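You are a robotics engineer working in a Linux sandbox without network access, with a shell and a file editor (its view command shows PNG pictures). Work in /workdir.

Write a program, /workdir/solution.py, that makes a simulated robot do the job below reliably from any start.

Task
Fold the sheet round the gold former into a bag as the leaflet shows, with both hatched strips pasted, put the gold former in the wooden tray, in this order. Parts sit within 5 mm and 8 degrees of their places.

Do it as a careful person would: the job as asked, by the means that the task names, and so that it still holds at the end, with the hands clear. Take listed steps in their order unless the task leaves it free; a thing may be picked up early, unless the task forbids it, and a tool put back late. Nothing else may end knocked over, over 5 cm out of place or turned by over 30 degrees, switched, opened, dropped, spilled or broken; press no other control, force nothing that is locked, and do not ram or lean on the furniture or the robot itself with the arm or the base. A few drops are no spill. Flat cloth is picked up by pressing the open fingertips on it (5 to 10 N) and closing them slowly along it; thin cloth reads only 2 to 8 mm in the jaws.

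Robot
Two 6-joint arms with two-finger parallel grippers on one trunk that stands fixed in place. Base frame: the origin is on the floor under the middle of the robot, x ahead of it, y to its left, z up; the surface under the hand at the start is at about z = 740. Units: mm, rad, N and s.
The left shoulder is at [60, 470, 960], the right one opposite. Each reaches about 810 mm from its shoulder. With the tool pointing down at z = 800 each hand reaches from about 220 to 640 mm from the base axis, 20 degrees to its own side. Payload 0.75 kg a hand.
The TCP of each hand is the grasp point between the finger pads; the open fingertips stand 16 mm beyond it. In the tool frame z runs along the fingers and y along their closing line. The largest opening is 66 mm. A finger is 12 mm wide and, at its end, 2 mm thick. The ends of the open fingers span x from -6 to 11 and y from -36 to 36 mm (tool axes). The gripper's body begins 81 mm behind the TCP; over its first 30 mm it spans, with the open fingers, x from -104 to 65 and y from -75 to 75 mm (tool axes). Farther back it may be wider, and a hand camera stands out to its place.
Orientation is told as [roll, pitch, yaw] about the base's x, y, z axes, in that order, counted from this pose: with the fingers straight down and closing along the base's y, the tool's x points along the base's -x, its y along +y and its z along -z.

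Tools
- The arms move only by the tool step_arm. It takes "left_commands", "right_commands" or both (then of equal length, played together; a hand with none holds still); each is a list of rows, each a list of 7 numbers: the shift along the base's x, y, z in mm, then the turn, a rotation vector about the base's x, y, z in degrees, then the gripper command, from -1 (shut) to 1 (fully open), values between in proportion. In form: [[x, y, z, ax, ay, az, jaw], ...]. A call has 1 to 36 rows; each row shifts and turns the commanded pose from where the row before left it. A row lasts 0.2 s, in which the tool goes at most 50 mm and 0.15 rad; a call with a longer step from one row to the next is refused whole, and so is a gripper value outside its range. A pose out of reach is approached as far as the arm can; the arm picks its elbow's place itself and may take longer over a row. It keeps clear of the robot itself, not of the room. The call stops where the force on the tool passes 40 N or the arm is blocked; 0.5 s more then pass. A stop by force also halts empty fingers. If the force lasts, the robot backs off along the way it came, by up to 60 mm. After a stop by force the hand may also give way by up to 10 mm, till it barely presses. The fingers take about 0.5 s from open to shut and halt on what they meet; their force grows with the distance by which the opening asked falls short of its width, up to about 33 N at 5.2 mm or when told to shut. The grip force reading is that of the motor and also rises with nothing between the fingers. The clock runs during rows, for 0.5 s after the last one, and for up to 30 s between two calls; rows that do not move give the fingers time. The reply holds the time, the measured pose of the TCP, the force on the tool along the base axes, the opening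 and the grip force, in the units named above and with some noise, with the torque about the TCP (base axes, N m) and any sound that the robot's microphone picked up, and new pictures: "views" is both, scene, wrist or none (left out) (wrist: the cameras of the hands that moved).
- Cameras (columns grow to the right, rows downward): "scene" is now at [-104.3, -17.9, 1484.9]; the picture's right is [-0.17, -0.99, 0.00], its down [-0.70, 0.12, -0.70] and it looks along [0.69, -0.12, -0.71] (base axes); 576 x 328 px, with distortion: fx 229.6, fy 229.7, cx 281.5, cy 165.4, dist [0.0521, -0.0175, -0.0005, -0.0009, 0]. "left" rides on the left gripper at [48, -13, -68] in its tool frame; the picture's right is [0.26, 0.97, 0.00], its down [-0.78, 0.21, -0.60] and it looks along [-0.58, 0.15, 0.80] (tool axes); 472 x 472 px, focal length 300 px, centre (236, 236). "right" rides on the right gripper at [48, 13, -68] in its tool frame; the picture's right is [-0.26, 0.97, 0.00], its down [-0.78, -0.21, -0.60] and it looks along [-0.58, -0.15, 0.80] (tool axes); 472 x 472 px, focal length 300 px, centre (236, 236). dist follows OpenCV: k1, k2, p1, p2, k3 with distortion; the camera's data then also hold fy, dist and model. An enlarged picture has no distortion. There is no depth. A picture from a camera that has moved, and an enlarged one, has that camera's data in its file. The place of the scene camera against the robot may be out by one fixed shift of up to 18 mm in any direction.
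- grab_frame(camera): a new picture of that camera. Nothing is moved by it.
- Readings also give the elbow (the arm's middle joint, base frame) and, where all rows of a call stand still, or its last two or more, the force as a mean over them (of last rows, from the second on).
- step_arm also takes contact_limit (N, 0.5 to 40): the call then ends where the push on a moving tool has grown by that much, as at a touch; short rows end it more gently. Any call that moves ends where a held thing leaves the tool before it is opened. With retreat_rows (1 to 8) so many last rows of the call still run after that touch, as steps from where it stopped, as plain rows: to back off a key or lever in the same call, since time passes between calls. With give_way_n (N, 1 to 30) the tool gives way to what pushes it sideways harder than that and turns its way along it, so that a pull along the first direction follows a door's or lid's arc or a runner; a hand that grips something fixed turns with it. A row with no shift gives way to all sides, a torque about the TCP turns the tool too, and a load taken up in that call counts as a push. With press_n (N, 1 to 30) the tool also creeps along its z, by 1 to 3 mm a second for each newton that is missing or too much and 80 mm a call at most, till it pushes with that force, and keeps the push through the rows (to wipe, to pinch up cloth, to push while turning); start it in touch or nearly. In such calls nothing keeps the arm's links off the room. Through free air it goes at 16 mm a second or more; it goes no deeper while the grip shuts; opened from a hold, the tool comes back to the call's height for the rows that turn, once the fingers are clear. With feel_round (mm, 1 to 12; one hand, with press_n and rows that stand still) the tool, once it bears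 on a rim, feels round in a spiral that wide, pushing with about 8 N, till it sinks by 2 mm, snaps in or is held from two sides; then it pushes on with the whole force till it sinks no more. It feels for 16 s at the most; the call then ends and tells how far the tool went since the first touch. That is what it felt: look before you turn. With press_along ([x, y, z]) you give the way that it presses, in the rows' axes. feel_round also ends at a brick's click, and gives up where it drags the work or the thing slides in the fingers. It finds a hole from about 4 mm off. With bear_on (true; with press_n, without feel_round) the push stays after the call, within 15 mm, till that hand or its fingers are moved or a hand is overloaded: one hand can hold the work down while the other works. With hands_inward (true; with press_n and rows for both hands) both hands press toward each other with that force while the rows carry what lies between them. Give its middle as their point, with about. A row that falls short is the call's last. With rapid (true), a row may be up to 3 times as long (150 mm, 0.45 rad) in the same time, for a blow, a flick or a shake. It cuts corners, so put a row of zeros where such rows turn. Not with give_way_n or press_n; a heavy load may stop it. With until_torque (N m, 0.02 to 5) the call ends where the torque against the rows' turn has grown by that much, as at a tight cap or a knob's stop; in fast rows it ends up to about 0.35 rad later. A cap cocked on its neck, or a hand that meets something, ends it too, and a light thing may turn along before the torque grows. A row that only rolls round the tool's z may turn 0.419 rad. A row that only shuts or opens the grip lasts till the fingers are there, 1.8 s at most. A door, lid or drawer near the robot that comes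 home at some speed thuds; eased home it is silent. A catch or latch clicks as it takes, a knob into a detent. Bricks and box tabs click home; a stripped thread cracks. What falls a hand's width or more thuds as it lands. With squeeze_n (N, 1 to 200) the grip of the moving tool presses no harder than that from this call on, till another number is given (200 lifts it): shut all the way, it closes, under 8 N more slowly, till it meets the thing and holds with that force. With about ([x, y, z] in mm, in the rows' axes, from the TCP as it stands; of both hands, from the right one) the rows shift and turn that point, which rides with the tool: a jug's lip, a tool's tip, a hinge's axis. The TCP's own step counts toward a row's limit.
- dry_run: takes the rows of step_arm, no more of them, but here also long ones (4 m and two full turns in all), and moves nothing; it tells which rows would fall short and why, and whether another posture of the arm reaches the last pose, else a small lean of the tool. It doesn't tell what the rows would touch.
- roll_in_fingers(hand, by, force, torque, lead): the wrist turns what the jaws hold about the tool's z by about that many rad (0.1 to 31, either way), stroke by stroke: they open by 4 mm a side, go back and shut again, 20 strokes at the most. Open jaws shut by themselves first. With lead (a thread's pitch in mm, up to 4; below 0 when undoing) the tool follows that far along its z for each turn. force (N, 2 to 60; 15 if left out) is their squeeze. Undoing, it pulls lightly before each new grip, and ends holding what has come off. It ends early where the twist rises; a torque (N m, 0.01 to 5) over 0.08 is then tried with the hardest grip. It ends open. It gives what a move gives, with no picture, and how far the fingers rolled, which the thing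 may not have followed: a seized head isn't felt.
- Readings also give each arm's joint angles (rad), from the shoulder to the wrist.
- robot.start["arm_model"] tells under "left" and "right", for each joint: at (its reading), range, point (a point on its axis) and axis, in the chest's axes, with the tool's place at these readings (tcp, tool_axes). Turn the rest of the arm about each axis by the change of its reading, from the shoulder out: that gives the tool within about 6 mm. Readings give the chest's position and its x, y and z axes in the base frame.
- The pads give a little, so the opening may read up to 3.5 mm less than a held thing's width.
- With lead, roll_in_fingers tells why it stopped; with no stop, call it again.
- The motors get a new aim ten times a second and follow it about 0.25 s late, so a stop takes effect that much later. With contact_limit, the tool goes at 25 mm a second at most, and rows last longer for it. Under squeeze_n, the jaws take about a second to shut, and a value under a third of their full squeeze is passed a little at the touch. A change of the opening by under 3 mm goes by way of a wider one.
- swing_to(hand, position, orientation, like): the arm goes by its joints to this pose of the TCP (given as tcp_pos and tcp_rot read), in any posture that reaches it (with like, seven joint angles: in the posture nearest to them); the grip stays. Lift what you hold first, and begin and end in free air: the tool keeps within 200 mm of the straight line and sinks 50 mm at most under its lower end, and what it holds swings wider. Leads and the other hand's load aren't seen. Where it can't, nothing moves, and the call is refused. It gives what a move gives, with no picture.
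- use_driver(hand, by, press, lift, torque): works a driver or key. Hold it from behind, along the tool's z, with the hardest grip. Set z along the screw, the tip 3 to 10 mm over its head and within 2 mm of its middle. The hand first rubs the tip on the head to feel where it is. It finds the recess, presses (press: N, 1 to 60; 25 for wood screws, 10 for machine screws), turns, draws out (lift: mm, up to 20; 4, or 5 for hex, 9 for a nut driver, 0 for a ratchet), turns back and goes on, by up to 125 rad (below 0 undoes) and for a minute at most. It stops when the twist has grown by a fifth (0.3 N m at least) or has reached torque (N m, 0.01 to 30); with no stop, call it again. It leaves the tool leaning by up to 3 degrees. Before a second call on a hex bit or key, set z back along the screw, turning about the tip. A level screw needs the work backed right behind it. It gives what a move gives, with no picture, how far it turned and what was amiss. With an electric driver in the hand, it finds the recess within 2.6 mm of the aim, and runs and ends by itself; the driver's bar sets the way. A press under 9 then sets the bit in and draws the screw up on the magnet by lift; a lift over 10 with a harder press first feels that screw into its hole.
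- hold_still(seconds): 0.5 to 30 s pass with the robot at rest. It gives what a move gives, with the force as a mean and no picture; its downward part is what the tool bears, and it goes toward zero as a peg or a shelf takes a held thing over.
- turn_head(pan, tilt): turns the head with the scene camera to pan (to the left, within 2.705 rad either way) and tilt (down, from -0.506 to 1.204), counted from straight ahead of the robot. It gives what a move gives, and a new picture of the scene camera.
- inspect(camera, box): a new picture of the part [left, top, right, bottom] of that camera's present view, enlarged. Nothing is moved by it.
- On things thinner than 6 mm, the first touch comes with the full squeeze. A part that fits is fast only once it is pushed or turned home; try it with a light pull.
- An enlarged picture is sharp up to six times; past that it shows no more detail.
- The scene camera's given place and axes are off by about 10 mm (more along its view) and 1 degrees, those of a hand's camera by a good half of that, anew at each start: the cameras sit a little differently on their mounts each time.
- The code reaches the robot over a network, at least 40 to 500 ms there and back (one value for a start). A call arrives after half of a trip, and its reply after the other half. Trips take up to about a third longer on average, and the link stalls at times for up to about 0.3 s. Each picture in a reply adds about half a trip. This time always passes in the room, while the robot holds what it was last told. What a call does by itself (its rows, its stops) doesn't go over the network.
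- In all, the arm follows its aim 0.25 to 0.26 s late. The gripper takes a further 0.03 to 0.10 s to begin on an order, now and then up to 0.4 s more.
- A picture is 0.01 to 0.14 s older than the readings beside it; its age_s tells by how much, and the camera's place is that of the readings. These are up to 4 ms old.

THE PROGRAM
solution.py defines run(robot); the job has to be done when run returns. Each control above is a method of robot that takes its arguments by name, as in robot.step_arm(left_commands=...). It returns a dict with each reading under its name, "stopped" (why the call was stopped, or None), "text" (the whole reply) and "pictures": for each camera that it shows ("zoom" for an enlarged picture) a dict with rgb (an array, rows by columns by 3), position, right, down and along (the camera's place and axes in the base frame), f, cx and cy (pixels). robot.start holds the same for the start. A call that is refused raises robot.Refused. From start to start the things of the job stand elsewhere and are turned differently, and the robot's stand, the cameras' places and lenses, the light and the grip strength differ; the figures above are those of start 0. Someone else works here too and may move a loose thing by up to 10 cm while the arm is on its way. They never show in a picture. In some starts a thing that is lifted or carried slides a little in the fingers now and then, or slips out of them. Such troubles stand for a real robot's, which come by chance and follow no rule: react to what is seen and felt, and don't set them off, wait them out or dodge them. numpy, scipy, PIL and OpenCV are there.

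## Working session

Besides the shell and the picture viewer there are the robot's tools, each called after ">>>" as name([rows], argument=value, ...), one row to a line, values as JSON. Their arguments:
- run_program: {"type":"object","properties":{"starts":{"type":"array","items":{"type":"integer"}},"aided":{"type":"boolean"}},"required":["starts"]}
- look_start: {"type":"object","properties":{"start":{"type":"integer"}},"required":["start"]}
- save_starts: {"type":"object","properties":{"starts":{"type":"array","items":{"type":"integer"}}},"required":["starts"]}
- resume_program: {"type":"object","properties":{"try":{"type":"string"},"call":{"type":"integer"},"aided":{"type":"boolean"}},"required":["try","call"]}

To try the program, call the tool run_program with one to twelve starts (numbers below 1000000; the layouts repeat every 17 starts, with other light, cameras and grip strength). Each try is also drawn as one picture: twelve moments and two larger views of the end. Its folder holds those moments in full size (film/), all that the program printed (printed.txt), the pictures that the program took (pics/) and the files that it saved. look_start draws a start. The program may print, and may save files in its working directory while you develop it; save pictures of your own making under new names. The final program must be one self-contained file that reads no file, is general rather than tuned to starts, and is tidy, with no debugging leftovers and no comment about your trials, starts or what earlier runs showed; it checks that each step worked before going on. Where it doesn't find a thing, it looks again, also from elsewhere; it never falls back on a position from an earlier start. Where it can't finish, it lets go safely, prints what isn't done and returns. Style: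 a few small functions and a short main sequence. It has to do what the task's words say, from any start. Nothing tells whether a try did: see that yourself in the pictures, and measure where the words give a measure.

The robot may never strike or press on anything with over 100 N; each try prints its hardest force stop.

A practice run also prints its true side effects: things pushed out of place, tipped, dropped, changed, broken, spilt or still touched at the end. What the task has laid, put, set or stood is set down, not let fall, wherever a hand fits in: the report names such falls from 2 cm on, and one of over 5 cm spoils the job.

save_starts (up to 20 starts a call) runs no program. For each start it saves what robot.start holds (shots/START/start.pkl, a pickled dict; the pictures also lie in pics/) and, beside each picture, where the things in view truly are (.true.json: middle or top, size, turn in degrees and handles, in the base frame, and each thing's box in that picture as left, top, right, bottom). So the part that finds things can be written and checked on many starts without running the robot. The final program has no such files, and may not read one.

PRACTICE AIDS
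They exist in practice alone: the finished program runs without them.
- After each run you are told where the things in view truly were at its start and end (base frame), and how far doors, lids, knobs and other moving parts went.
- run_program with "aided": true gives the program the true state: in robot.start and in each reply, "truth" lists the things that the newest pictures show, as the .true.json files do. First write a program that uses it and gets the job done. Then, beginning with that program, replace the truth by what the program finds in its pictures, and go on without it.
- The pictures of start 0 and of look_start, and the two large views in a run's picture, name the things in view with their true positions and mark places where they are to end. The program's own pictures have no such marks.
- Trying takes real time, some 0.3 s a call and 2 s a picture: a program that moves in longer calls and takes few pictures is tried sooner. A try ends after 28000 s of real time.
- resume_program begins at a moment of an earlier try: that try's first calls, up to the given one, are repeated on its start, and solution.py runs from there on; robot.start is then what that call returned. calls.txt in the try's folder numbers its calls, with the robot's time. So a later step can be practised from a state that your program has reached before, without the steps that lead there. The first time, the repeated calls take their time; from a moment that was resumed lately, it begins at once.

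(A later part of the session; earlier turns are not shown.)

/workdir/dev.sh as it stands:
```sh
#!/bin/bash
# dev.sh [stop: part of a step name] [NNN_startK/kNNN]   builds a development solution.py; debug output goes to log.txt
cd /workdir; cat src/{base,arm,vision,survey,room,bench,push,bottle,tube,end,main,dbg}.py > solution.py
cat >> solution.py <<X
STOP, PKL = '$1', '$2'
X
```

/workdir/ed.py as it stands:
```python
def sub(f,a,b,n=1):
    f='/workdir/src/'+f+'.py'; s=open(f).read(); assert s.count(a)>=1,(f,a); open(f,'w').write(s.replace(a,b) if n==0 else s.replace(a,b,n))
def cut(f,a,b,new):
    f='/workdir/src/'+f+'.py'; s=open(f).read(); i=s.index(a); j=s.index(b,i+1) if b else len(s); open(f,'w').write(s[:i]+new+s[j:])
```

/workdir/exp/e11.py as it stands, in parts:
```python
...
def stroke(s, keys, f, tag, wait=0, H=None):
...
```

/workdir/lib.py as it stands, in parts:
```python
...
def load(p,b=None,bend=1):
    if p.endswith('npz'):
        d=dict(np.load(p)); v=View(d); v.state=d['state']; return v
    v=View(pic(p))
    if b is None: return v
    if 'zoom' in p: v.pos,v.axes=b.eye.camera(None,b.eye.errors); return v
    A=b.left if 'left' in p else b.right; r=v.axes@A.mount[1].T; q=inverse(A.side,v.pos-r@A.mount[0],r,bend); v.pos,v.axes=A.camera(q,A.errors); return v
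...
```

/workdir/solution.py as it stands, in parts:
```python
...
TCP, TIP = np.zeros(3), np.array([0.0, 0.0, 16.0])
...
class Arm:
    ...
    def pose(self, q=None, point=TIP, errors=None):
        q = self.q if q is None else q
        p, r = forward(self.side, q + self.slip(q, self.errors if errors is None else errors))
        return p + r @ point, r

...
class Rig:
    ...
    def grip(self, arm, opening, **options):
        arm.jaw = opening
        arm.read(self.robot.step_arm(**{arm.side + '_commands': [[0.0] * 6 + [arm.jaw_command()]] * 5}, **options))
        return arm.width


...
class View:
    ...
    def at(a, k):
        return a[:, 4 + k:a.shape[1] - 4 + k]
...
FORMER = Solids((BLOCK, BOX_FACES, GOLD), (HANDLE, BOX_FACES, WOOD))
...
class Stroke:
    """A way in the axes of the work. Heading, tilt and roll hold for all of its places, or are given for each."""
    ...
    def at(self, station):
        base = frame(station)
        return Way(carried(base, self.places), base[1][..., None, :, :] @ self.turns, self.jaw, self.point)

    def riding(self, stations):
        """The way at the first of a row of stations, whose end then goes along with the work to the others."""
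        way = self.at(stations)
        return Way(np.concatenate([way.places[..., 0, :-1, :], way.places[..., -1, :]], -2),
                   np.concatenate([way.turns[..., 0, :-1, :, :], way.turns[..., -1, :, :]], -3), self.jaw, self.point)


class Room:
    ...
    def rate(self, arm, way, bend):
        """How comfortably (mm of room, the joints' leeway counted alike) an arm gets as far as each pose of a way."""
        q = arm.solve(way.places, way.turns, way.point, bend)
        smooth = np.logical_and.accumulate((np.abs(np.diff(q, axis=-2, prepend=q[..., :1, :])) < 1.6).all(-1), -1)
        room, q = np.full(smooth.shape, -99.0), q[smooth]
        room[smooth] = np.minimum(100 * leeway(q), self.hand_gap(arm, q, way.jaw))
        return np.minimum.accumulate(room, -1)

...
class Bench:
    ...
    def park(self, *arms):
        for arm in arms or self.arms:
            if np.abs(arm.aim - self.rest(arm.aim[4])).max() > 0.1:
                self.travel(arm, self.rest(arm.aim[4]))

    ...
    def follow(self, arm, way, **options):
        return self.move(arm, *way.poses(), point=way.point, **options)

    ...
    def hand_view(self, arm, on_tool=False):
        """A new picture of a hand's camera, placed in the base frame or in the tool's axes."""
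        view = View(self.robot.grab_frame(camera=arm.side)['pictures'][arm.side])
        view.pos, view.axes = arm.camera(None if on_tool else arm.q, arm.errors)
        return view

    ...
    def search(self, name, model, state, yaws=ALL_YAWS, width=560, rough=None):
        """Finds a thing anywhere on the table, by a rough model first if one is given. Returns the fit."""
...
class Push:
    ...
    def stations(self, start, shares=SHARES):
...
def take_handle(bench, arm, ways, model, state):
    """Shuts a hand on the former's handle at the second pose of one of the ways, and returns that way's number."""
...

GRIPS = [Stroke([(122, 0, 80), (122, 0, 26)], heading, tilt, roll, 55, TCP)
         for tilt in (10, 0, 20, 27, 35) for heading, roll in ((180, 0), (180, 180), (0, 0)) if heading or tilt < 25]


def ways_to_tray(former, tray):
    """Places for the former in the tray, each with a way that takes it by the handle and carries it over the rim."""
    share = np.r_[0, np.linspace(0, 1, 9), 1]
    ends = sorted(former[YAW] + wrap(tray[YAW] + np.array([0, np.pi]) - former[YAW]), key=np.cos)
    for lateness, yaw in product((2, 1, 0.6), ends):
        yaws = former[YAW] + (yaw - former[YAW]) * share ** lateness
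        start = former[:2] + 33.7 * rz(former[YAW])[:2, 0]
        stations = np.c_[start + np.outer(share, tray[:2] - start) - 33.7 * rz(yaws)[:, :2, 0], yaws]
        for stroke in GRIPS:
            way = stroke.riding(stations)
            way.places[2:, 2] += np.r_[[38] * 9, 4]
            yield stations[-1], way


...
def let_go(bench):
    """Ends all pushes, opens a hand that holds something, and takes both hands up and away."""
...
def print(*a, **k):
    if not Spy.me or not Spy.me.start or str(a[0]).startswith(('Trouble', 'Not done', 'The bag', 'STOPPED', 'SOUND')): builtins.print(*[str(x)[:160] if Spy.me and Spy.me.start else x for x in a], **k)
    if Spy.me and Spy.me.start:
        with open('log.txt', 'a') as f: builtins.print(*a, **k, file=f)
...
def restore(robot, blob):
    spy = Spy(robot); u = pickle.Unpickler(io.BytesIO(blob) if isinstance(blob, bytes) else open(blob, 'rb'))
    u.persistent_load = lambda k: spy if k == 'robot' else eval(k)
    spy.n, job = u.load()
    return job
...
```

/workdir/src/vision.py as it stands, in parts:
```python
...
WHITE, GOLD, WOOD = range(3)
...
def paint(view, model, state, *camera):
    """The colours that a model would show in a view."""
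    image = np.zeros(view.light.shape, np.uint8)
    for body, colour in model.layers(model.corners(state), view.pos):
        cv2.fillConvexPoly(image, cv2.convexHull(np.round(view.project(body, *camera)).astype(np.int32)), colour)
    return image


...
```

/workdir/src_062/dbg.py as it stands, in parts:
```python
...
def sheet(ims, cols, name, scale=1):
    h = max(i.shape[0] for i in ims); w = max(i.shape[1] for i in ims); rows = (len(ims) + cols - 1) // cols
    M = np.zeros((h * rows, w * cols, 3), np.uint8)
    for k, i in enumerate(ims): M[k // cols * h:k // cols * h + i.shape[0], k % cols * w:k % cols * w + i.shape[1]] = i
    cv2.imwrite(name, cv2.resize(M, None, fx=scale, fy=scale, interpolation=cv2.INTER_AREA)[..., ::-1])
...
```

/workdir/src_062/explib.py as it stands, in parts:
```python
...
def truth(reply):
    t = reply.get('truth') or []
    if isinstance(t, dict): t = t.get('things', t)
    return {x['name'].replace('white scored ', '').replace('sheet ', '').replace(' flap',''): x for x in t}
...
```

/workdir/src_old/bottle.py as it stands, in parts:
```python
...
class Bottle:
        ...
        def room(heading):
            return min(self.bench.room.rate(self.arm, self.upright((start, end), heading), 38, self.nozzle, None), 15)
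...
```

```bash
cd /workdir && cp -r src src_070 && python - <<'X'
from ed import *
sub('end', """GRIPS = [Stroke([(122, 0, 80), (122, 0, 26)], heading, tilt, roll, 55, TCP)
         for tilt in (10, 0, 20, 27, 35) for heading, roll in ((180, 0), (180, 180), (0, 0)) if heading or tilt < 25]
""", """def handle_grip(u, heading, tilt, roll):
    \"\"\"Down to the handle and up with it. The former's far end is raised more, as it may droop in the fingers.\"\"\"
    return Stroke([(u, 0, z) for z in (80, 26, 58)], heading, tilt + np.r_[0, 0, 5 if heading else -5], roll, 55, TCP)


GRIPS = [handle_grip(u, heading, tilt, roll) for tilt in (10, 0, 20, 27, 35)
         for u, heading, roll in ((114, 180, 0), (119, 180, 180), (123, 0, 0)) if heading or tilt < 25]
""")
sub('end', "share = np.r_[0, np.linspace(0, 1, 9), 1]", "share = np.r_[np.linspace(0, 1, 9), 1]")
sub('end', """            way = stroke.riding(stations)
            way.places[2:, 2] += np.r_[[38] * 9, 4]
""", """            way, end = stroke.riding(stations), stroke.at(stations[-1])
            way.places[-1], way.turns[-1] = end.places[1] + 4 * Z, end.turns[1]
""")
X
cat > exp/e35.py <<'X'
def run(robot):
    b = bench = restore(robot, '/workdir/runs/065_start26/k295.pkl')
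    arm = bench.right
    for kk, step, turn in ((3, 11, 0.09), (3, 7, 0.05), (0, 11, 0.09), (6, 11, 0.09), (3, 11, 0.09)):
        former = bench.search('former', FORMER, bench.work[:3]).state
        goals, ways = zip(*ways_to_tray(former, bench.room.tray))
        print([round(float(max(bench.room.rate(arm, w, be)[-1] for be in (1, -1)))) for w in ways[:26]])
        try:
            take_handle(bench, arm, [ways[kk]], FORMER, former)
        except Trouble as t:
            print(kk, t); let_go(b); continue
        way = ways[kk]; print('way', kk, step); g0 = bench.hand_view(arm).gold
        def look(i):
            v = bench.hand_view(arm); t = b.robot.truth['gold former']
            print(i, b.robot.t, arm.width, arm.force, t['centre'], t['tilt'], arm.pose(point=TCP)[0], round((g0 ^ v.gold).sum() / (g0 | v.gold).sum(), 2))
        look(0)
        bench.follow(arm, way[2:3], within=2); look(1)
        bench.follow(arm, way[2:-1], step=step, turn=turn); look(2)
        bench.follow(arm, way[-2:1:-1], step=step, turn=turn); look(3)
        bench.follow(arm, way[1:2], free=False); bench.grip(arm, 50); bench.park(arm)
X
./dev.sh; cat exp/e35.py >> solution.py
```

```text
(no output)
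```

>>> resume_program(try="065_start26", call=295, aided=true)

```text
start 26: the program crashed; ended at 890 s after 72 calls; force stops 0; side effects: bg former is still touched; picture: runs/071_start26/film.png
truly, at the start (base frame, mm): white scored sheet middle [359.0, 3.0, 740.0], turned 106.0 degrees; gold former middle [327.0, -6.0, 765.0], turned 106.0 degrees; tray top [470.0, -242.0, 745.0], turned -96.0 degrees; wooden tray middle [470.0, -242.0, 750.0], turned -96.0 degrees; white scored sheet left back flap middle [392.0, -120.0, 760.0], turned to 6.4 degrees (shut 90.0, open 0.0); white scored sheet left point flap middle [485.0, -93.0, 759.0], turned to -0.0 degrees (shut 90.0, open 0.0); white scored sheet left side flap middle [378.0, -69.0, 745.0], turned to 11.4 degrees (shut 90.0, open 0.0); white scored sheet left tuck flap middle [468.0, -44.0, 745.0], turned to -0.0 degrees (shut 90.0, open 0.0); white scored sheet right back flap middle [323.0, 127.0, 760.0], turned to 6.4 degrees (shut 90.0, open 0.0); white scored sheet right side flap middle [337.0, 75.0, 746.0], turned to 11.4 degrees (shut 90.0, open 0.0); white scored sheet right point flap middle [417.0, 152.0, 759.0], turned to -0.0 degrees (shut 90.0, open 0.0); white scored sheet right tuck flap middle [427.0, 100.0, 746.0], turned to -0.0 degrees (shut 90.0, open 0.0); white scored sheet bottom flap middle [458.0, 31.0, 748.0], turned to 19.9 degrees (shut 90.0, open 0.0); paste bottle middle [380.0, 330.0, 821.0], turned -90.0 degrees; finished printed bag middle [760.0, -280.0, 820.0], turned -98.0 degrees; finished printed bag middle [730.0, -430.0, 820.0], turned -107.0 degrees
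truly, at the end (base frame, mm): gold former middle [393.0, -29.0, 802.0], turned -164.0 degrees; tray top [470.0, -242.0, 745.0], turned -96.0 degrees; wooden tray middle [470.0, -242.0, 750.0], turned -96.0 degrees; paste bottle middle [381.0, 331.0, 821.0], turned -90.0 degrees; leaflet middle [649.0, 82.0, 873.0], turned -95.0 degrees; white scored sheet right back flap middle [307.0, 172.0, 791.0], turned to 89.9 degrees (shut 90.0, open 0.0); white scored sheet left back flap middle [342.0, 184.0, 790.0], turned to 90.1 degrees (shut 90.0, open 0.0); white scored sheet right side flap middle [278.0, 161.0, 766.0], turned to 91.0 degrees (shut 90.0, open 0.0); white scored sheet left side flap middle [372.0, 194.0, 766.0], turned to 90.6 degrees (shut 90.0, open 0.0); finished printed bag middle [760.0, -280.0, 820.0], turned -98.0 degrees
truly, parts that move: white scored sheet left back flap turns from 90 (shut) to 0 (open) degrees: 6.4 at the start, 6.4 to 90.1 on the way, 90.1 at the end; white scored sheet left point flap turns from 90 (shut) to 0 (open) degrees: -0 at the start, -0 to 89.5 on the way, 89.5 at the end; white scored sheet left side flap turns from 90 (shut) to 0 (open) degrees: 11.4 at the start, 11.4 to 90.6 on the way, 90.6 at the end; white scored sheet left tuck flap turns from 90 (shut) to 0 (open) degrees: -0 at the start, -0 to 89 on the way, 89 at the end; white scored sheet right back flap turns from 90 (shut) to 0 (open) degrees: 6.4 at the start, 6.4 to 89.9 on the way, 89.9 at the end; white scored sheet right side flap turns from 90 (shut) to 0 (open) degrees: 11.4 at the start, 11.4 to 91 on the way, 91 at the end; white scored sheet right point flap turns from 90 (shut) to 0 (open) degrees: -0 at the start, -0 to 89.5 on the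 way, 89.5 at the end; white scored sheet right tuck flap turns from 90 (shut) to 0 (open) degrees: -0 at the start, -0 to 89 on the way, 89 at the end
Traceback (most recent call last):
  File "solution.py", line 1936, in run
    bench.follow(arm, way[2:-1], step=step, turn=turn); look(2)
    ~~~~~~~~~~~~^^^^^^^^^^^^^^^^^^^^^^^^^^^^^^^^^^^^^^
  File "solution.py", line 993, in follow
    return self.move(arm, *way.poses(), point=way.point, **options)
           ~~~~~~~~~^^^^^^^^^^^^^^^^^^^^^^^^^^^^^^^^^^^^^^^^^^^^^^^
  File "solution.py", line 273, in move
    reply = self.play({arm: arm.line(*poses, point=point, step=step, turn=turn)}, **options)
                            ~~~~~~~~^^^^^^^^^^^^^^^^^^^^^^^^^^^^^^^^^^^^^^^^^^^
  File "solution.py", line 194, in line
    raise Trouble(f'the {self.side} arm does not reach {np.round(p0)}')
<run_path>.Trouble: the right arm does not reach [ 388. -235.  798.]
```

```bash
cd /workdir && cat runs/071_start26/log.txt | cut -c1-300
```

```text
   search former 0.92 [379.3   1.6 -75. ] fit 0.96 98 [380.3   3.7 -72.9]
[8, -99, -99, 9, -99, -99, 3, -99, -99, -99, -99, 6, -99, 8, -23, 4, 9, -8, -12, -99, -99, 7, -99, -99, -99, -99]
   confirm 0.95 96 [ 0.   0.1 -0. ]
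way 3 11
0 735.4 27.6 [-1.5 -1.3 -0.8] [391.0, -27.0, 764.0] 0 [ 413.3 -105.8  765.3] 0.03
1 740.2 27.6 [ 3.1  3.8 -2.9] [391.0, -26.0, 800.0] 3 [ 413.9 -105.2  796.3] 0.06
2 748.4 27.6 [-1.5 -0.2 -3.3] [469.0, -245.0, 800.0] 3 [ 387.9 -235.2  797.5] 0.15
3 756.5 27.6 [ 1.3  0.2 -3.1] [393.0, -28.0, 801.0] 3 [ 415.  -106.7  798.1] 0.08
   search former 0.92 [380.   2. -75.] fit 0.9 92 [380.9   4.4 -73.4]
[8, -99, -99, 9, -99, -99, 3, -99, -99, -99, -99, 6, -99, 8, -23, 4, 9, -8, -12, -99, -99, 7, -99, -99, -99, -99]
   confirm 0.9 91 [0.  0.1 0.1]
way 3 7
0 781.7 27.6 [-2.1 -1.4  0.5] [392.0, -27.0, 764.0] 0 [ 413.2 -104.6  765.1] 0.02
1 785.0 27.6 [ 7.8  7.7 -3.2] [392.0, -27.0, 803.0] 5 [ 413.6 -104.5  796.6] 0.05
2 798.0 27.6 [-3.1 -2.9 -4. ] [468.0, -246.0, 802.0] 5 [ 387.8 -236.5  795.5] 0.12
3 811.1 27.6 [ 0.8  0.4 -3.7] [392.0, -28.0, 804.0] 5 [ 414.3 -105.3  797.8] 0.05
   search former 0.93 [381.    1.2 -75. ] fit 0.9 91 [382.    3.5 -73.7]
[8, -99, -99, 9, -99, -99, 3, -99, -99, -99, -99, 6, -99, 8, -23, 4, 9, -8, -12, -99, -99, 7, -99, -99, -99, -99]
   confirm 0.92 92 [-0.   0.1  0. ]
way 0 11
0 837.4 27.6 [ 0.8  1.  -0.5] [393.0, -28.0, 764.0] 0 [ 413.9 -106.1  765.6] 0.03
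1 842.4 27.6 [ 4.3  2.2 -3.2] [394.0, -28.0, 802.0] 5 [ 414.5 -105.9  796.9] 0.14
2 850.6 27.6 [-6.1 -4.9 -3.1] [469.0, -247.0, 802.0] 5 [ 388.3 -236.6  797.2] 0.14
3 858.8 27.6 [-1.9 -1.9 -3.1] [393.0, -28.0, 802.0] 4 [ 414.3 -106.5  796.8] 0.15
   search former 0.93 [382.3   2.2 -75. ] fit 0.89 91 [383.2   4.5 -74.2]
[8, -99, -99, 9, -99, -99, 3, -99, -99, -99, -99, 6, -99, 8, -23, 4, 9, -8, -12, -99, -99, 7, -99, -99, -99, -99]
   confirm 0.89 92 [0.1 0.1 0. ]
way 6 11
0 885.0 27.6 [-0.6  0.1 -0.2] [394.0, -27.0, 764.0] 0 [ 414.6 -104.1  765.7] 0.02
1 889.9 27.6 [-0.3 -0.9 -3.7] [393.0, -29.0, 802.0] 5 [ 413.2 -106.3  796.9] 0.14
```

```bash
cd /workdir && ls runs/071_start26/pics | grep right | grep png; sed -n 1,75p src/vision.py; cat lib.py
```

```text
352_right.png
353_right.png
356_right.png
358_right.png
360_right.png
372_right.png
373_right.png
375_right.png
378_right.png
382_right.png
394_right.png
395_right.png
398_right.png
401_right.png
403_right.png
415_right.png
416_right.png
419_right.png


# ---------------------------------------------------------------- pictures

class View:
    """An undistorted picture with its camera's place and the colour measures that the fits use."""

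    def __init__(self, picture):
        self.rgb = np.asarray(picture['rgb'])
        self.pos = np.array(picture['position'], float)
        axes = np.array([picture['right'], picture['down'], picture['along']], float).T
        self.axes = rot(rotvec(axes))
        self.f, self.centre = float(picture['f']), np.array([picture['cx'], picture['cy']]) - 0.5
        im = cv2.GaussianBlur(self.rgb.astype(np.float32), (0, 0), 0.8)
        top, low = im.max(2), im.min(2)
        pale = (top - low < 0.35 * top) & (top > 0.45 * np.percentile(top, 95))
        white = np.median(im[pale], axis=0) if pale.sum() > 200 else np.full(3, 150.0)
        r, g, b = np.moveaxis(im / white.astype(np.float32), 2, 0)
        self.light = np.log((r + g + b) / 3 + 0.25)
        self.yellow = ((r + g) / 2 - b) / ((r + g) / 2 + 0.08)
        self.tint = (r + g) / 2 - b
        self.hue = (r - g) / np.maximum(r - b, 0.02)
        self.blue = b - r > 0.35 * (b + 0.08)
        self.dark = (np.maximum(r, b) < 0.42) & (self.yellow < 0.25)
        self.gold = (self.yellow > 0.33) & (self.hue < 0.38)
        self.wood = (self.yellow > 0.17) & (self.hue > 0.44) & (self.hue < 0.8) & ~self.dark

    def project(self, points, pos=None, axes=None):
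        d = (np.asarray(points) - (self.pos if pos is None else pos)) @ (self.axes if axes is None else axes)
        return self.centre + self.f * d[..., :2] / np.maximum(d[..., 2:], 1.0)

    def ray(self, pixel):
        d = (np.asarray(pixel, float) - self.centre) / self.f
        return np.concatenate([d, np.ones(d.shape[:-1] + (1,))], -1) @ self.axes.T

    def on_level(self, pixel, z):
        d = self.ray(pixel)
        return self.pos + d * (z - self.pos[2]) / d[..., 2:]

    def inside(self, pixel, margin=2):
        h, w = self.light.shape
        return ((pixel > margin) & (pixel < [w - 1 - margin, h - 1 - margin])).all(-1)

    def sample(self, image, pixel):
        pixel = np.atleast_2d(np.asarray(pixel, np.float32))
        grid = np.clip(pixel.reshape(pixel.shape[0], -1, 2), -9, 9999)
        out = cv2.remap(image.astype(np.float32), grid, None, cv2.INTER_LINEAR, borderMode=cv2.BORDER_REPLICATE)
        return out.reshape(pixel.shape[:-1])


WHITE, GOLD, WOOD = range(3)
COLOUR, PAPER, LINE, FOLD = range(4)  # kinds of edges


def find_edges(view, pixel, normal, kind, reach):
    """For each model point, up to three offsets along its normal at which the picture has an edge of its kind."""
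    steps = np.arange(-reach - 4, reach + 5)
    grid = pixel[:, None] + steps[None, :, None] * normal[:, None]
    light, tint = view.sample(view.light, grid), view.sample(view.tint, grid)
    blocked = (view.sample(view.dark, grid) > 0.5) | ~view.inside(grid, 0)

    def at(a, k):
        return a[:, 4 + k:a.shape[1] - 4 + k]
    dims = (at(light, -1) - at(light, 1) + at(light, -2) - at(light, 2)) / 2
    pales = (at(tint, -1) - at(tint, 1) + at(tint, -2) - at(tint, 2)) / 2
    ridge = np.minimum(at(light, -2) + at(light, -3), at(light, 2) + at(light, 3)) / 2 - at(light, 0)
    score = np.choose(kind[:, None], [pales / 0.07, np.maximum(dims - pales, -0.6 * dims) / 0.035,
                                      ridge / 0.025, np.abs(dims) / 0.04])
    covered = np.any([at(blocked, k) for k in range(-4, 5)], 0)
    peak = (score[:, 1:-1] > score[:, :-2]) & (score[:, 1:-1] >= score[:, 2:]) & ~covered[:, 1:-1]
    height = np.where(peak, score[:, 1:-1], 0)
    best = np.argsort(-height, 1)[:, :3]
    a, b, c = (np.take_along_axis(score, best + k, 1) for k in range(3))
    offset = best + 1 - reach + np.clip(0.5 * (a - c) / np.minimum(a - 2 * b + c, -1e-6), -0.5, 0.5)
    height = np.take_along_axis(height, best, 1)
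import time,sys,json,glob
for f in 'base arm vision survey room bench push bottle tube end main dbg'.split(): exec(open(f'/workdir/src/{f}.py').read())
class Fk: start={}; Refused=0
def pic(p):
    p=p.replace('.png',''); d=json.load(open(p+'.json')); d['rgb']=cv2.imread(p+'.png')[...,::-1].copy(); return d
def load(p,b=None,bend=1):
    if p.endswith('npz'):
        d=dict(np.load(p)); v=View(d); v.state=d['state']; return v
    v=View(pic(p))
    if b is None: return v
    if 'zoom' in p: v.pos,v.axes=b.eye.camera(None,b.eye.errors); return v
    A=b.left if 'left' in p else b.right; r=v.axes@A.mount[1].T; q=inverse(A.side,v.pos-r@A.mount[0],r,bend); v.pos,v.axes=A.camera(q,A.errors); return v
def masks(v):
    o=v.rgb.copy(); o[v.gold]=255,255,0; o[v.wood]=255,0,0; o[v.dark]=0,0,120; return o
```

```bash
cd /workdir && ls runs/070_start26/pics | grep right.png | tr '\n' ' '; cat > t.py <<'X'
from lib import *
import os
l=sorted(glob.glob('runs/070_start26/pics/*right.png'))
pairs=[('runs/071_start26/pics/395_right.png','runs/071_start26/pics/398_right.png'),('runs/071_start26/pics/416_right.png','runs/071_start26/pics/419_right.png'),(l[9],l[10]),(l[25],l[26])]
ims=[]
for a,b in pairs:
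    A,B=load(a),load(b); d=A.rgb//2; d[A.gold&~B.gold]=255,0,0; d[B.gold&~A.gold]=0,255,0
    ims+=[A.rgb,B.rgb,d]
sheet(ims,6,'/tmp/m.png',0.6)
X
python t.py
```

```text
352_right.png 353_right.png 355_right.png 357_right.png 359_right.png 361_right.png 363_right.png 365_right.png 378_right.png 379_right.png 381_right.png 383_right.png 385_right.png 387_right.png 389_right.png 392_right.png 403_right.png 404_right.png 406_right.png 408_right.png 410_right.png 412_right.png 414_right.png 417_right.png 427_right.png 428_right.png 430_right.png 432_right.png 434_right.png 436_right.png 438_right.png 440_right.png 
```

View /tmp/m.png

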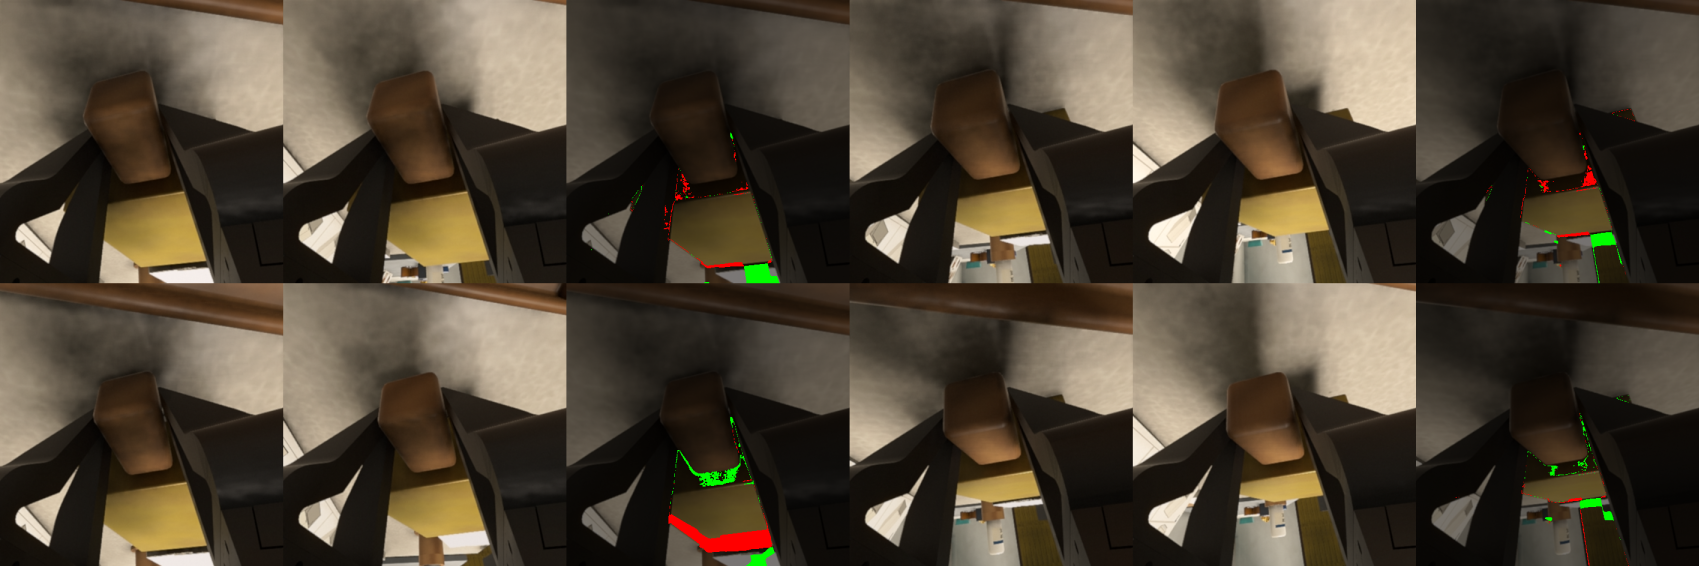

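```bash
cd /workdir && sed -n 75,370p src/vision.py
```

```text
    height = np.take_along_axis(height, best, 1)
    offset[(height < 1) | (height < 0.4 * height[:, :1])] = np.nan
    return offset, ~covered[:, reach]


def hidden(points, eye, polygons):
    """Which points lie behind one of the flat convex polygons, seen from the eye."""
    ray = points - eye
    length = np.linalg.norm(ray, axis=1)
    out = np.zeros(len(points), bool)
    for p in polygons:
        n = np.cross(p[1] - p[0], p[2] - p[1])
        t = ((p[0] - eye) @ n) / (ray @ n + 1e-9)
        inward = np.cross(n, np.roll(p, -1, 0) - p)
        within = ((eye + t[:, None] * ray) @ inward.T > (p * inward).sum(1)).all(1)
        out |= within & (t > 0) & ((1 - t) * length > 0.6)
    return out


def paint(view, model, state, *camera):
    """The colours that a model would show in a view."""
    image = np.zeros(view.light.shape, np.uint8)
    for body, colour in model.layers(model.corners(state), view.pos):
        cv2.fillConvexPoly(image, cv2.convexHull(np.round(view.project(body, *camera)).astype(np.int32)), colour)
    return image


class Fit:
    """Lays a wire model on the edges of one picture.

    The unknowns are the model's state and six numbers that correct the camera (turn about a pivot, shift).
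    spread is their prior standard deviation; a zero keeps one fixed.
    """

    def __init__(self, view, model, state, spread, turn=0.0, shift=0.0, pivot=None):
        self.view, self.model = view, model
        self.prior = np.r_[state, np.zeros(6)]
        self.x = self.prior.copy()
        self.spread = np.r_[np.broadcast_to(spread, len(state)), [turn] * 3, [shift] * 3]
        self.free = np.flatnonzero(self.spread)
        self.pivot = view.pos if pivot is None else pivot
        self.share, self.count = 0.0, 0
        self.information = np.zeros((len(self.x), len(self.x)))

    @property
    def state(self):
        return self.x[:-6].copy()

    def camera(self, x=None):
        x = self.x if x is None else x
        r = rot(x[-6:-3])
        return self.pivot + r @ (self.view.pos - self.pivot) + x[-3:], r @ self.view.axes

    def samples(self, kinds):
        """Points along the visible edges, as weights on the model's corners, with pixel, outward normal and kind."""
        view, (pos, axes) = self.view, self.camera()
        corners = self.model.corners(self.state)
        weights, ahead, middle, kind = [], [], [], []
        for i, j, k, inner in self.model.edges(corners, pos):
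            if k in kinds:
                size = view.f / max(np.linalg.norm((corners[i] + corners[j]) / 2 - pos), 80)
                n = int(np.clip(np.linalg.norm(corners[j] - corners[i]) * size / 6, 1, 40))
                w = np.zeros((n, len(corners)))
                w[:, j] = (np.arange(n) + 0.7) / (n + 0.4)
                w[:, i] = 1 - w[:, j]
                weights.append(w)
                ahead += [unit(corners[j] - corners[i])] * n
                middle += [inner] * n
                kind += [k] * n
        weights = np.vstack(weights)
        points = weights @ corners
        pixel = view.project(points, pos, axes)
        normal = (view.project(points + ahead, pos, axes) - pixel)[:, ::-1] * [1, -1]
        normal /= np.linalg.norm(normal, axis=1, keepdims=True) + 1e-9
        inward = view.project(0.98 * points + 0.02 * np.array(middle), pos, axes) - pixel
        normal *= np.where((normal * inward).sum(1) > 0, -1, 1)[:, None]
        seen = view.inside(pixel) & ((points - pos) @ axes[:, 2] > 25)
        seen &= ~hidden(points, pos, self.model.faces(corners))
        return weights[seen], pixel[seen], normal[seen], np.array(kind)[seen]

    def centre_on(self, mask, bodies, reach):
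        """Shifts the camera so that the image of these convex bodies covers the mask best."""
        view, (pos, axes) = self.view, self.camera()
        shape = np.zeros(np.array(mask.shape) // 4 + 2 * (reach // 4), np.float32)
        for body in bodies:
            hull = cv2.convexHull(np.round(view.project(body, pos, axes) / 4 + reach // 4).astype(np.int32))
            cv2.fillConvexPoly(shape, hull, 1.0)
        votes = np.where(mask, 1, np.where(view.dark, 0, -1)).astype(np.float32)
        votes = cv2.resize(votes, (mask.shape[1] // 4, mask.shape[0] // 4), interpolation=cv2.INTER_AREA)
        score = cv2.matchTemplate(shape, votes, cv2.TM_CCORR)
        offsets = np.abs(np.arange(len(score)) - reach // 4)
        best = cv2.minMaxLoc(score - 0.2 * (offsets + offsets[:, None]))[3]
        shift = 4 * (np.array(best) - reach // 4)
        depth = (np.vstack(bodies).mean(0) - pos) @ axes[:, 2]
        self.x[-3:] += axes[:, :2] @ shift * depth / view.f
        return self

    def refine(self, reaches, kinds=(COLOUR, PAPER, LINE, FOLD)):
        for reach in reaches:
            weights, pixel, normal, kind = self.samples(kinds)
            if len(pixel) < 6:
                self.share, self.count = 0.0, 0
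                break
            offsets, clear = find_edges(self.view, pixel, normal, kind, reach)

            def moved(x):
                now = self.view.project(weights @ self.model.corners(x[:-6]), *self.camera(x))
                return ((now - pixel) * normal).sum(1)
            steps = np.diag(self.spread)[self.free]
            slope = np.array([moved(self.x + 0.01 * s) * 100 for s in steps]).reshape(len(steps), len(pixel)).T
            pull = (self.prior - self.x)[self.free] / self.spread[self.free]
            d = np.zeros(len(steps))
            for scale in np.geomspace(reach, max(1.0, reach / 5), 6):
                miss = np.nan_to_num(offsets - (slope @ d)[:, None], nan=1e3)
                miss = miss[np.arange(len(miss)), np.abs(miss).argmin(1)]
                w = 1 / (1 + (miss / scale) ** 2) ** 2 / (4 + scale ** 2)
                normal_matrix = slope.T @ (slope * w[:, None])
                d += np.linalg.solve(normal_matrix + np.eye(len(d)), slope.T @ (w * miss) + pull - d)
            self.x += d @ steps
            self.count = int((np.abs(miss) < self.model.SLACK).sum())
            self.share = self.count / max(clear.sum(), 1)
            self.information[np.ix_(self.free, self.free)] = normal_matrix / np.outer(*[self.spread[self.free]] * 2)
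        return self

    def scan(self, k, values):
        """The value of one unknown at which the edges that it moves, and the gold that it hides, suit the picture best."""
        view, support = self.view, []
        votes = np.where(view.dark, 0, np.clip((view.yellow - 0.25) / 0.15, -1, 1))
        for value in values:
            self.x[k] = value
            moving = (self.model.corners(self.state + (np.arange(len(self.state)) == k))
                      != self.model.corners(self.state)).any(1)
            weights, pixel, normal, kind = self.samples((PAPER,))
            offsets, clear = find_edges(view, pixel, normal, kind, 5)
            hit = np.exp(-0.5 * (np.nan_to_num(offsets, nan=9) / 2) ** 2).max(1)
            gold = paint(view, self.model, self.state, *self.camera()) == GOLD
            support.append((hit - 0.4)[(weights @ moving > 0.25) & clear].sum() + votes[gold].sum() / 40)
        self.x[k] = self.prior[k] = values[np.argmax(support)]
        print('   scan', k, (support - max(support)).round().astype(int))  # DBG
        return self.x[k]


# ---------------------------------------------------------------- the sheet and the former

# State of the work: the sheet's place, the former's place on it, and the nine crease angles.
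(X, Y, YAW, FORMER_U, FORMER_V, FORMER_YAW, L_SIDE, L_BACK, L_TUCK, L_POINT,
 R_SIDE, R_BACK, R_TUCK, R_POINT, BOTTOM) = range(15)
FLAT = np.r_[np.zeros(6), np.radians([11.4, 6.4, 0, 0, 11.4, 6.4, 0, 0, 20])]
BOX_FACES = [(0, 1, 3, 2), (4, 6, 7, 5), (0, 4, 5, 1), (2, 3, 7, 6), (0, 2, 6, 4), (1, 5, 7, 3)]


def box(us, vs, zs):
    return np.array([[u, v, z] for u in us for v in vs for z in zs], float)


def outline(corners, faces, eye):
    """The edges of a convex body that border its image."""
    sides = set()
    for face in faces:
        p = corners[list(face)]
        if np.cross(p[1] - p[0], p[2] - p[1]) @ (eye - p[0]) > 0:
            sides ^= {tuple(sorted(e)) for e in zip(face, face[1:] + face[:1])}
    return sides


BLOCK, HANDLE = box((-77.3, 92.7), (-49, 49), (1, 49)), box((92.7, 144.7), (-14, 14), (11, 39))


def back_to_front(parts, eye):
    return sorted(parts, key=lambda part: -np.linalg.norm(part[0].mean(0) - eye))


class Work:
    """Wire model of sheet and former. Sheet axes: u toward the handle, v to its left, z up from the table."""
    SLACK = 1.5  # pixels by which an edge may miss and still count

    @staticmethod
    def place(state, points):
        return np.asarray(points, float) @ rz(state[YAW]).T + [state[X], state[Y], TABLE]

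    @staticmethod
    def wing(state, sign):
        """Root, outward direction and inner normal of the side flap and of the back flap on one side."""
        k = L_SIDE if sign > 0 else R_SIDE
        root, out = np.array([0, sign * 50.0, 0.5]), []
        for angle in (state[k], state[k] + state[k + 1]):
            along = np.array([0, sign * np.cos(angle), np.sin(angle)])
            out.append((root, along, np.array([0, -sign * np.sin(angle), np.cos(angle)])))
            root = root + along * (50.0 if sign > 0 else 51.3)
        return out

    @staticmethod
    def bottom(state, a, v=0.0):
        return np.array([-81.4 - a * np.cos(state[BOTTOM]), v, 0.5 + a * np.sin(state[BOTTOM])])

    def corners(self, state):
        former = np.vstack([BLOCK, HANDLE]) @ rz(state[FORMER_YAW]).T + [state[FORMER_U], state[FORMER_V], 0]
        p = [[-81.4, -50, 0.5], [81.5, -50, 0.5], [81.5, 50, 0.5], [-81.4, 50, 0.5]]
        p += [self.bottom(state, a, v) for a, v in ((0, 49), (48, 32), (48, -32), (0, -49))]
        for sign, k in ((1, L_TUCK), (-1, R_TUCK)):
            (r1, a1, n1), (r2, a2, n2) = self.wing(state, sign)
            p += [r1 - 78.6 * U, r2 - 78.6 * U, r2 + 81.5 * U, r1 + 81.5 * U]
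            p += [r2 - 77 * U, r2 + 61.3 * a2 - 77 * U, r2 + 61.3 * a2 + 81.5 * U, r2 + 81.5 * U]
            d = 30 * (n1 * np.sin(state[k]) - U * np.cos(state[k])) - 78.6 * U
            p += [r1 + 1.5 * a1 - 78.6 * U, r1 + 13 * a1 + d, r2 - 13 * a1 + d, r2 - 1.5 * a1 - 78.6 * U]
            d = 34 * (n2 * np.sin(state[k + 1]) - U * np.cos(state[k + 1])) - 80 * U
            p += [r2 + a2 - 80 * U, r2 + 18.5 * a2 + d, r2 + 48.5 * a2 + d, r2 + 49 * a2 - 80 * U]
        p += [r2 + b * a2 + a * U + 0.5 * n2 for a, b in ((-70.5, 42.5), (-70.5, 58.8), (76, 58.8), (76, 42.5))]
        p += [self.bottom(state, a, v) + 0.5 * Z for a, v in ((22.3, 30.2), (40.3, 30.2), (40.3, -30.2), (22.3, -30.2))]
        return self.place(state, np.vstack([former, p]))

    def faces(self, corners):
        solids = [corners[k + np.array(f)] for k in (0, 8) for f in BOX_FACES]
        return solids + list(corners[16:56].reshape(-1, 4, 3))

    @staticmethod
    def panels(corners, eye):
        """Middle and inner normal of each panel, and how squarely its inner side faces the eye."""
        panels = corners[16:].reshape(-1, 4, 3)
        middle = panels.mean(1)
        normal = np.cross(panels[:, 1] - panels[:, 0], panels[:, 2] - panels[:, 1])
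        normal *= (np.array([1, 1, -1, -1, -1, -1, 1, 1, 1, 1, 1, 1]) / np.linalg.norm(normal, axis=1))[:, None]
        return middle, normal, ((eye - middle) * normal).sum(1) / np.linalg.norm(eye - middle, axis=1)

    def layers(self, corners, eye):
        """The convex parts with their colours, from back to front."""
        outer = corners[16:].reshape(-1, 4, 3)[self.panels(corners, eye)[2] < 0]
        return back_to_front([(corners[:8], GOLD), (corners[8:16], WOOD)], eye) + [(panel, WHITE) for panel in outer]

    def edges(self, corners, eye):
        out = [(i, j, COLOUR, corners[:8].mean(0)) for i, j in outline(corners, BOX_FACES, eye)]
        middle, normal, facing = self.panels(corners, eye)
        for k, cut in enumerate(((), (0, 1, 2)) + ((2,), (1, 2), (0, 1, 2), (0, 1, 2)) * 2):
            out += [(16 + 4 * k + e, 17 + 4 * k + e, PAPER, middle[k]) for e in cut]
        for k, parent in ((1, 0), (3, 2), (4, 2), (5, 3), (7, 6), (8, 6), (9, 7)):
            if facing[k] * facing[parent] < 0:
                kind = PAPER
            else:
                kind = LINE if normal[k] @ normal[parent] > 0.9 else FOLD
            out.append((16 + 4 * k, 19 + 4 * k, kind, middle[k]))
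        for k in (10, 11):
            if facing[k] > 0.3:
                out += [(16 + 4 * k + e, 16 + 4 * k + (e + 1) % 4, LINE, middle[k]) for e in range(4)]
        return out


WORK = Work()


class Solids:
    """Wire model of a thing made of convex bodies (points, faces, colour), to be found by the colour of the first.

    Its state is x, y and yaw; level is the height of its origin.
    """
    SLACK = 2.2

    def __init__(self, *bodies, level=TABLE):
        self.points = np.vstack([body[0] for body in bodies])
        self.level, self.bodies, self.colour, first = level, [], bodies[0][2], 0
        for points, faces, colour in bodies:
            self.bodies.append((slice(first, first + len(points)), [tuple(first + k for k in f) for f in faces], colour))
            first += len(points)

    def corners(self, state):
        return self.points @ rz(state[2]).T + [state[0], state[1], self.level]

    def faces(self, corners):
        return [corners[list(f)] for _, faces, colour in self.bodies if colour != self.colour for f in faces]

    def layers(self, corners, eye):
        return back_to_front([(corners[part], colour) for part, _, colour in self.bodies], eye)

    def edges(self, corners, eye):
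        return [(i, j, COLOUR, corners[part].mean(0)) for part, faces, colour in self.bodies if colour == self.colour
                for i, j in outline(corners, faces, eye)]


def cylinder(radius, low, high, colour, n=24):
    a = 2 * np.pi * np.arange(n) / n
    points = np.array([[radius * np.cos(t), radius * np.sin(t), z] for z in (low, high) for t in a])
    walls = [(k, (k + 1) % n, n + (k + 1) % n, n + k) for k in range(n)]
    return points, walls + [tuple(range(n - 1, -1, -1)), tuple(range(n, 2 * n))], colour


def wrapped_former(mouth=81.5):
    """The former, covered by paper up to the mouth."""
    return Solids((box((mouth, 92.7), (-49, 49), (1, 49)), BOX_FACES, GOLD), (HANDLE, BOX_FACES, WOOD),
                  (box((-80, mouth), (-50, 50), (0, 50)), BOX_FACES, WHITE))


FINGER = np.array([[x[k], y[k], (-30, 16.1)[k]] for x in ((-18, -1.9), (17.6, 8.2))
                   for y in ((37.7, 33.4), (55, 35.2)) for k in (0, 1)])
FINGERS = Solids((FINGER, BOX_FACES, None), (FINGER[[2, 3, 0, 1, 6, 7, 4, 5]] * [1, -1, 1], BOX_FACES, None), level=0)
FORMER = Solids((BLOCK, BOX_FACES, GOLD), (HANDLE, BOX_FACES, WOOD))
TRAY = Solids((box((-144, 144), (-74, 74), (0, 20)), BOX_FACES, WOOD))
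HOLDER = Solids(cylinder(40, 0, 7, WOOD), cylinder(29, 7, 74, WOOD), cylinder(19, 74, 144, WHITE))
```

```bash
cd /workdir && cat > t.py <<'X'
from lib import *
b=restore(Fk,'/workdir/runs/065_start26/k295.pkl')
st=np.array([380.3,3.7,np.radians(-72.9)])
def P(r,n): return f'runs/{r}_start26/pics/{n}_right.png'
l6=sorted(glob.glob('runs/066_start26/pics/*right.png'))
pairs=[(l6[0],l6[1])]+[(P('070',a),P('070',c)) for a,c in ((353,355),(379,381),(404,406),(428,430))]+[(P('071',a),P('071',c)) for a,c in ((353,356),(353,358),(373,375),(373,378),(395,398),(395,401),(416,419))]
ims=[]
for a,c in pairs:
    for bend in (1,):
        A,B=load(a,b,bend),load(c); M=paint(A,FORMER,st)
        g=(M==GOLD)&A.gold; w=(M==WOOD)&A.wood
        print(a[5:8],a[-13:-10],c[-13:-10],bend,'gold',g.sum(),round(1-B.gold[g].mean(),2),'wood',w.sum(),round(1-B.wood[w].mean(),2),'both',round(1-(B.gold[g].sum()+B.wood[w].sum())/(g.sum()+w.sum()),2))
        d=A.rgb//2; d[g&~B.gold]=255,0,0; d[w&~B.wood]=0,255,0; d[cv2.Canny(M*100,10,20)>0]=255; ims.append(d)
sheet(ims,6,'/tmp/m.png',0.6)
X
python t.py
```

```text
066 352 355 1 gold 22058 0.31 wood 16729 0.48 both 0.39
070 353 355 1 gold 22654 0.02 wood 16403 0.02 both 0.02
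070 379 381 1 gold 17868 0.24 wood 15582 0.04 both 0.15
070 404 406 1 gold 10693 0.01 wood 15280 0.01 both 0.01
070 428 430 1 gold 7170 0.02 wood 14573 0.01 both 0.01
071 353 356 1 gold 23445 0.04 wood 18115 0.01 both 0.03
071 353 358 1 gold 23445 0.07 wood 18115 0.04 both 0.06
071 373 375 1 gold 23150 0.02 wood 18952 0.01 both 0.02
071 373 378 1 gold 23150 0.04 wood 18952 0.05 both 0.05
071 395 398 1 gold 17789 0.05 wood 18832 0.01 both 0.03
071 395 401 1 gold 17789 0.07 wood 18832 0.06 both 0.07
071 416 419 1 gold 11484 0.07 wood 18755 0.01 both 0.03
```

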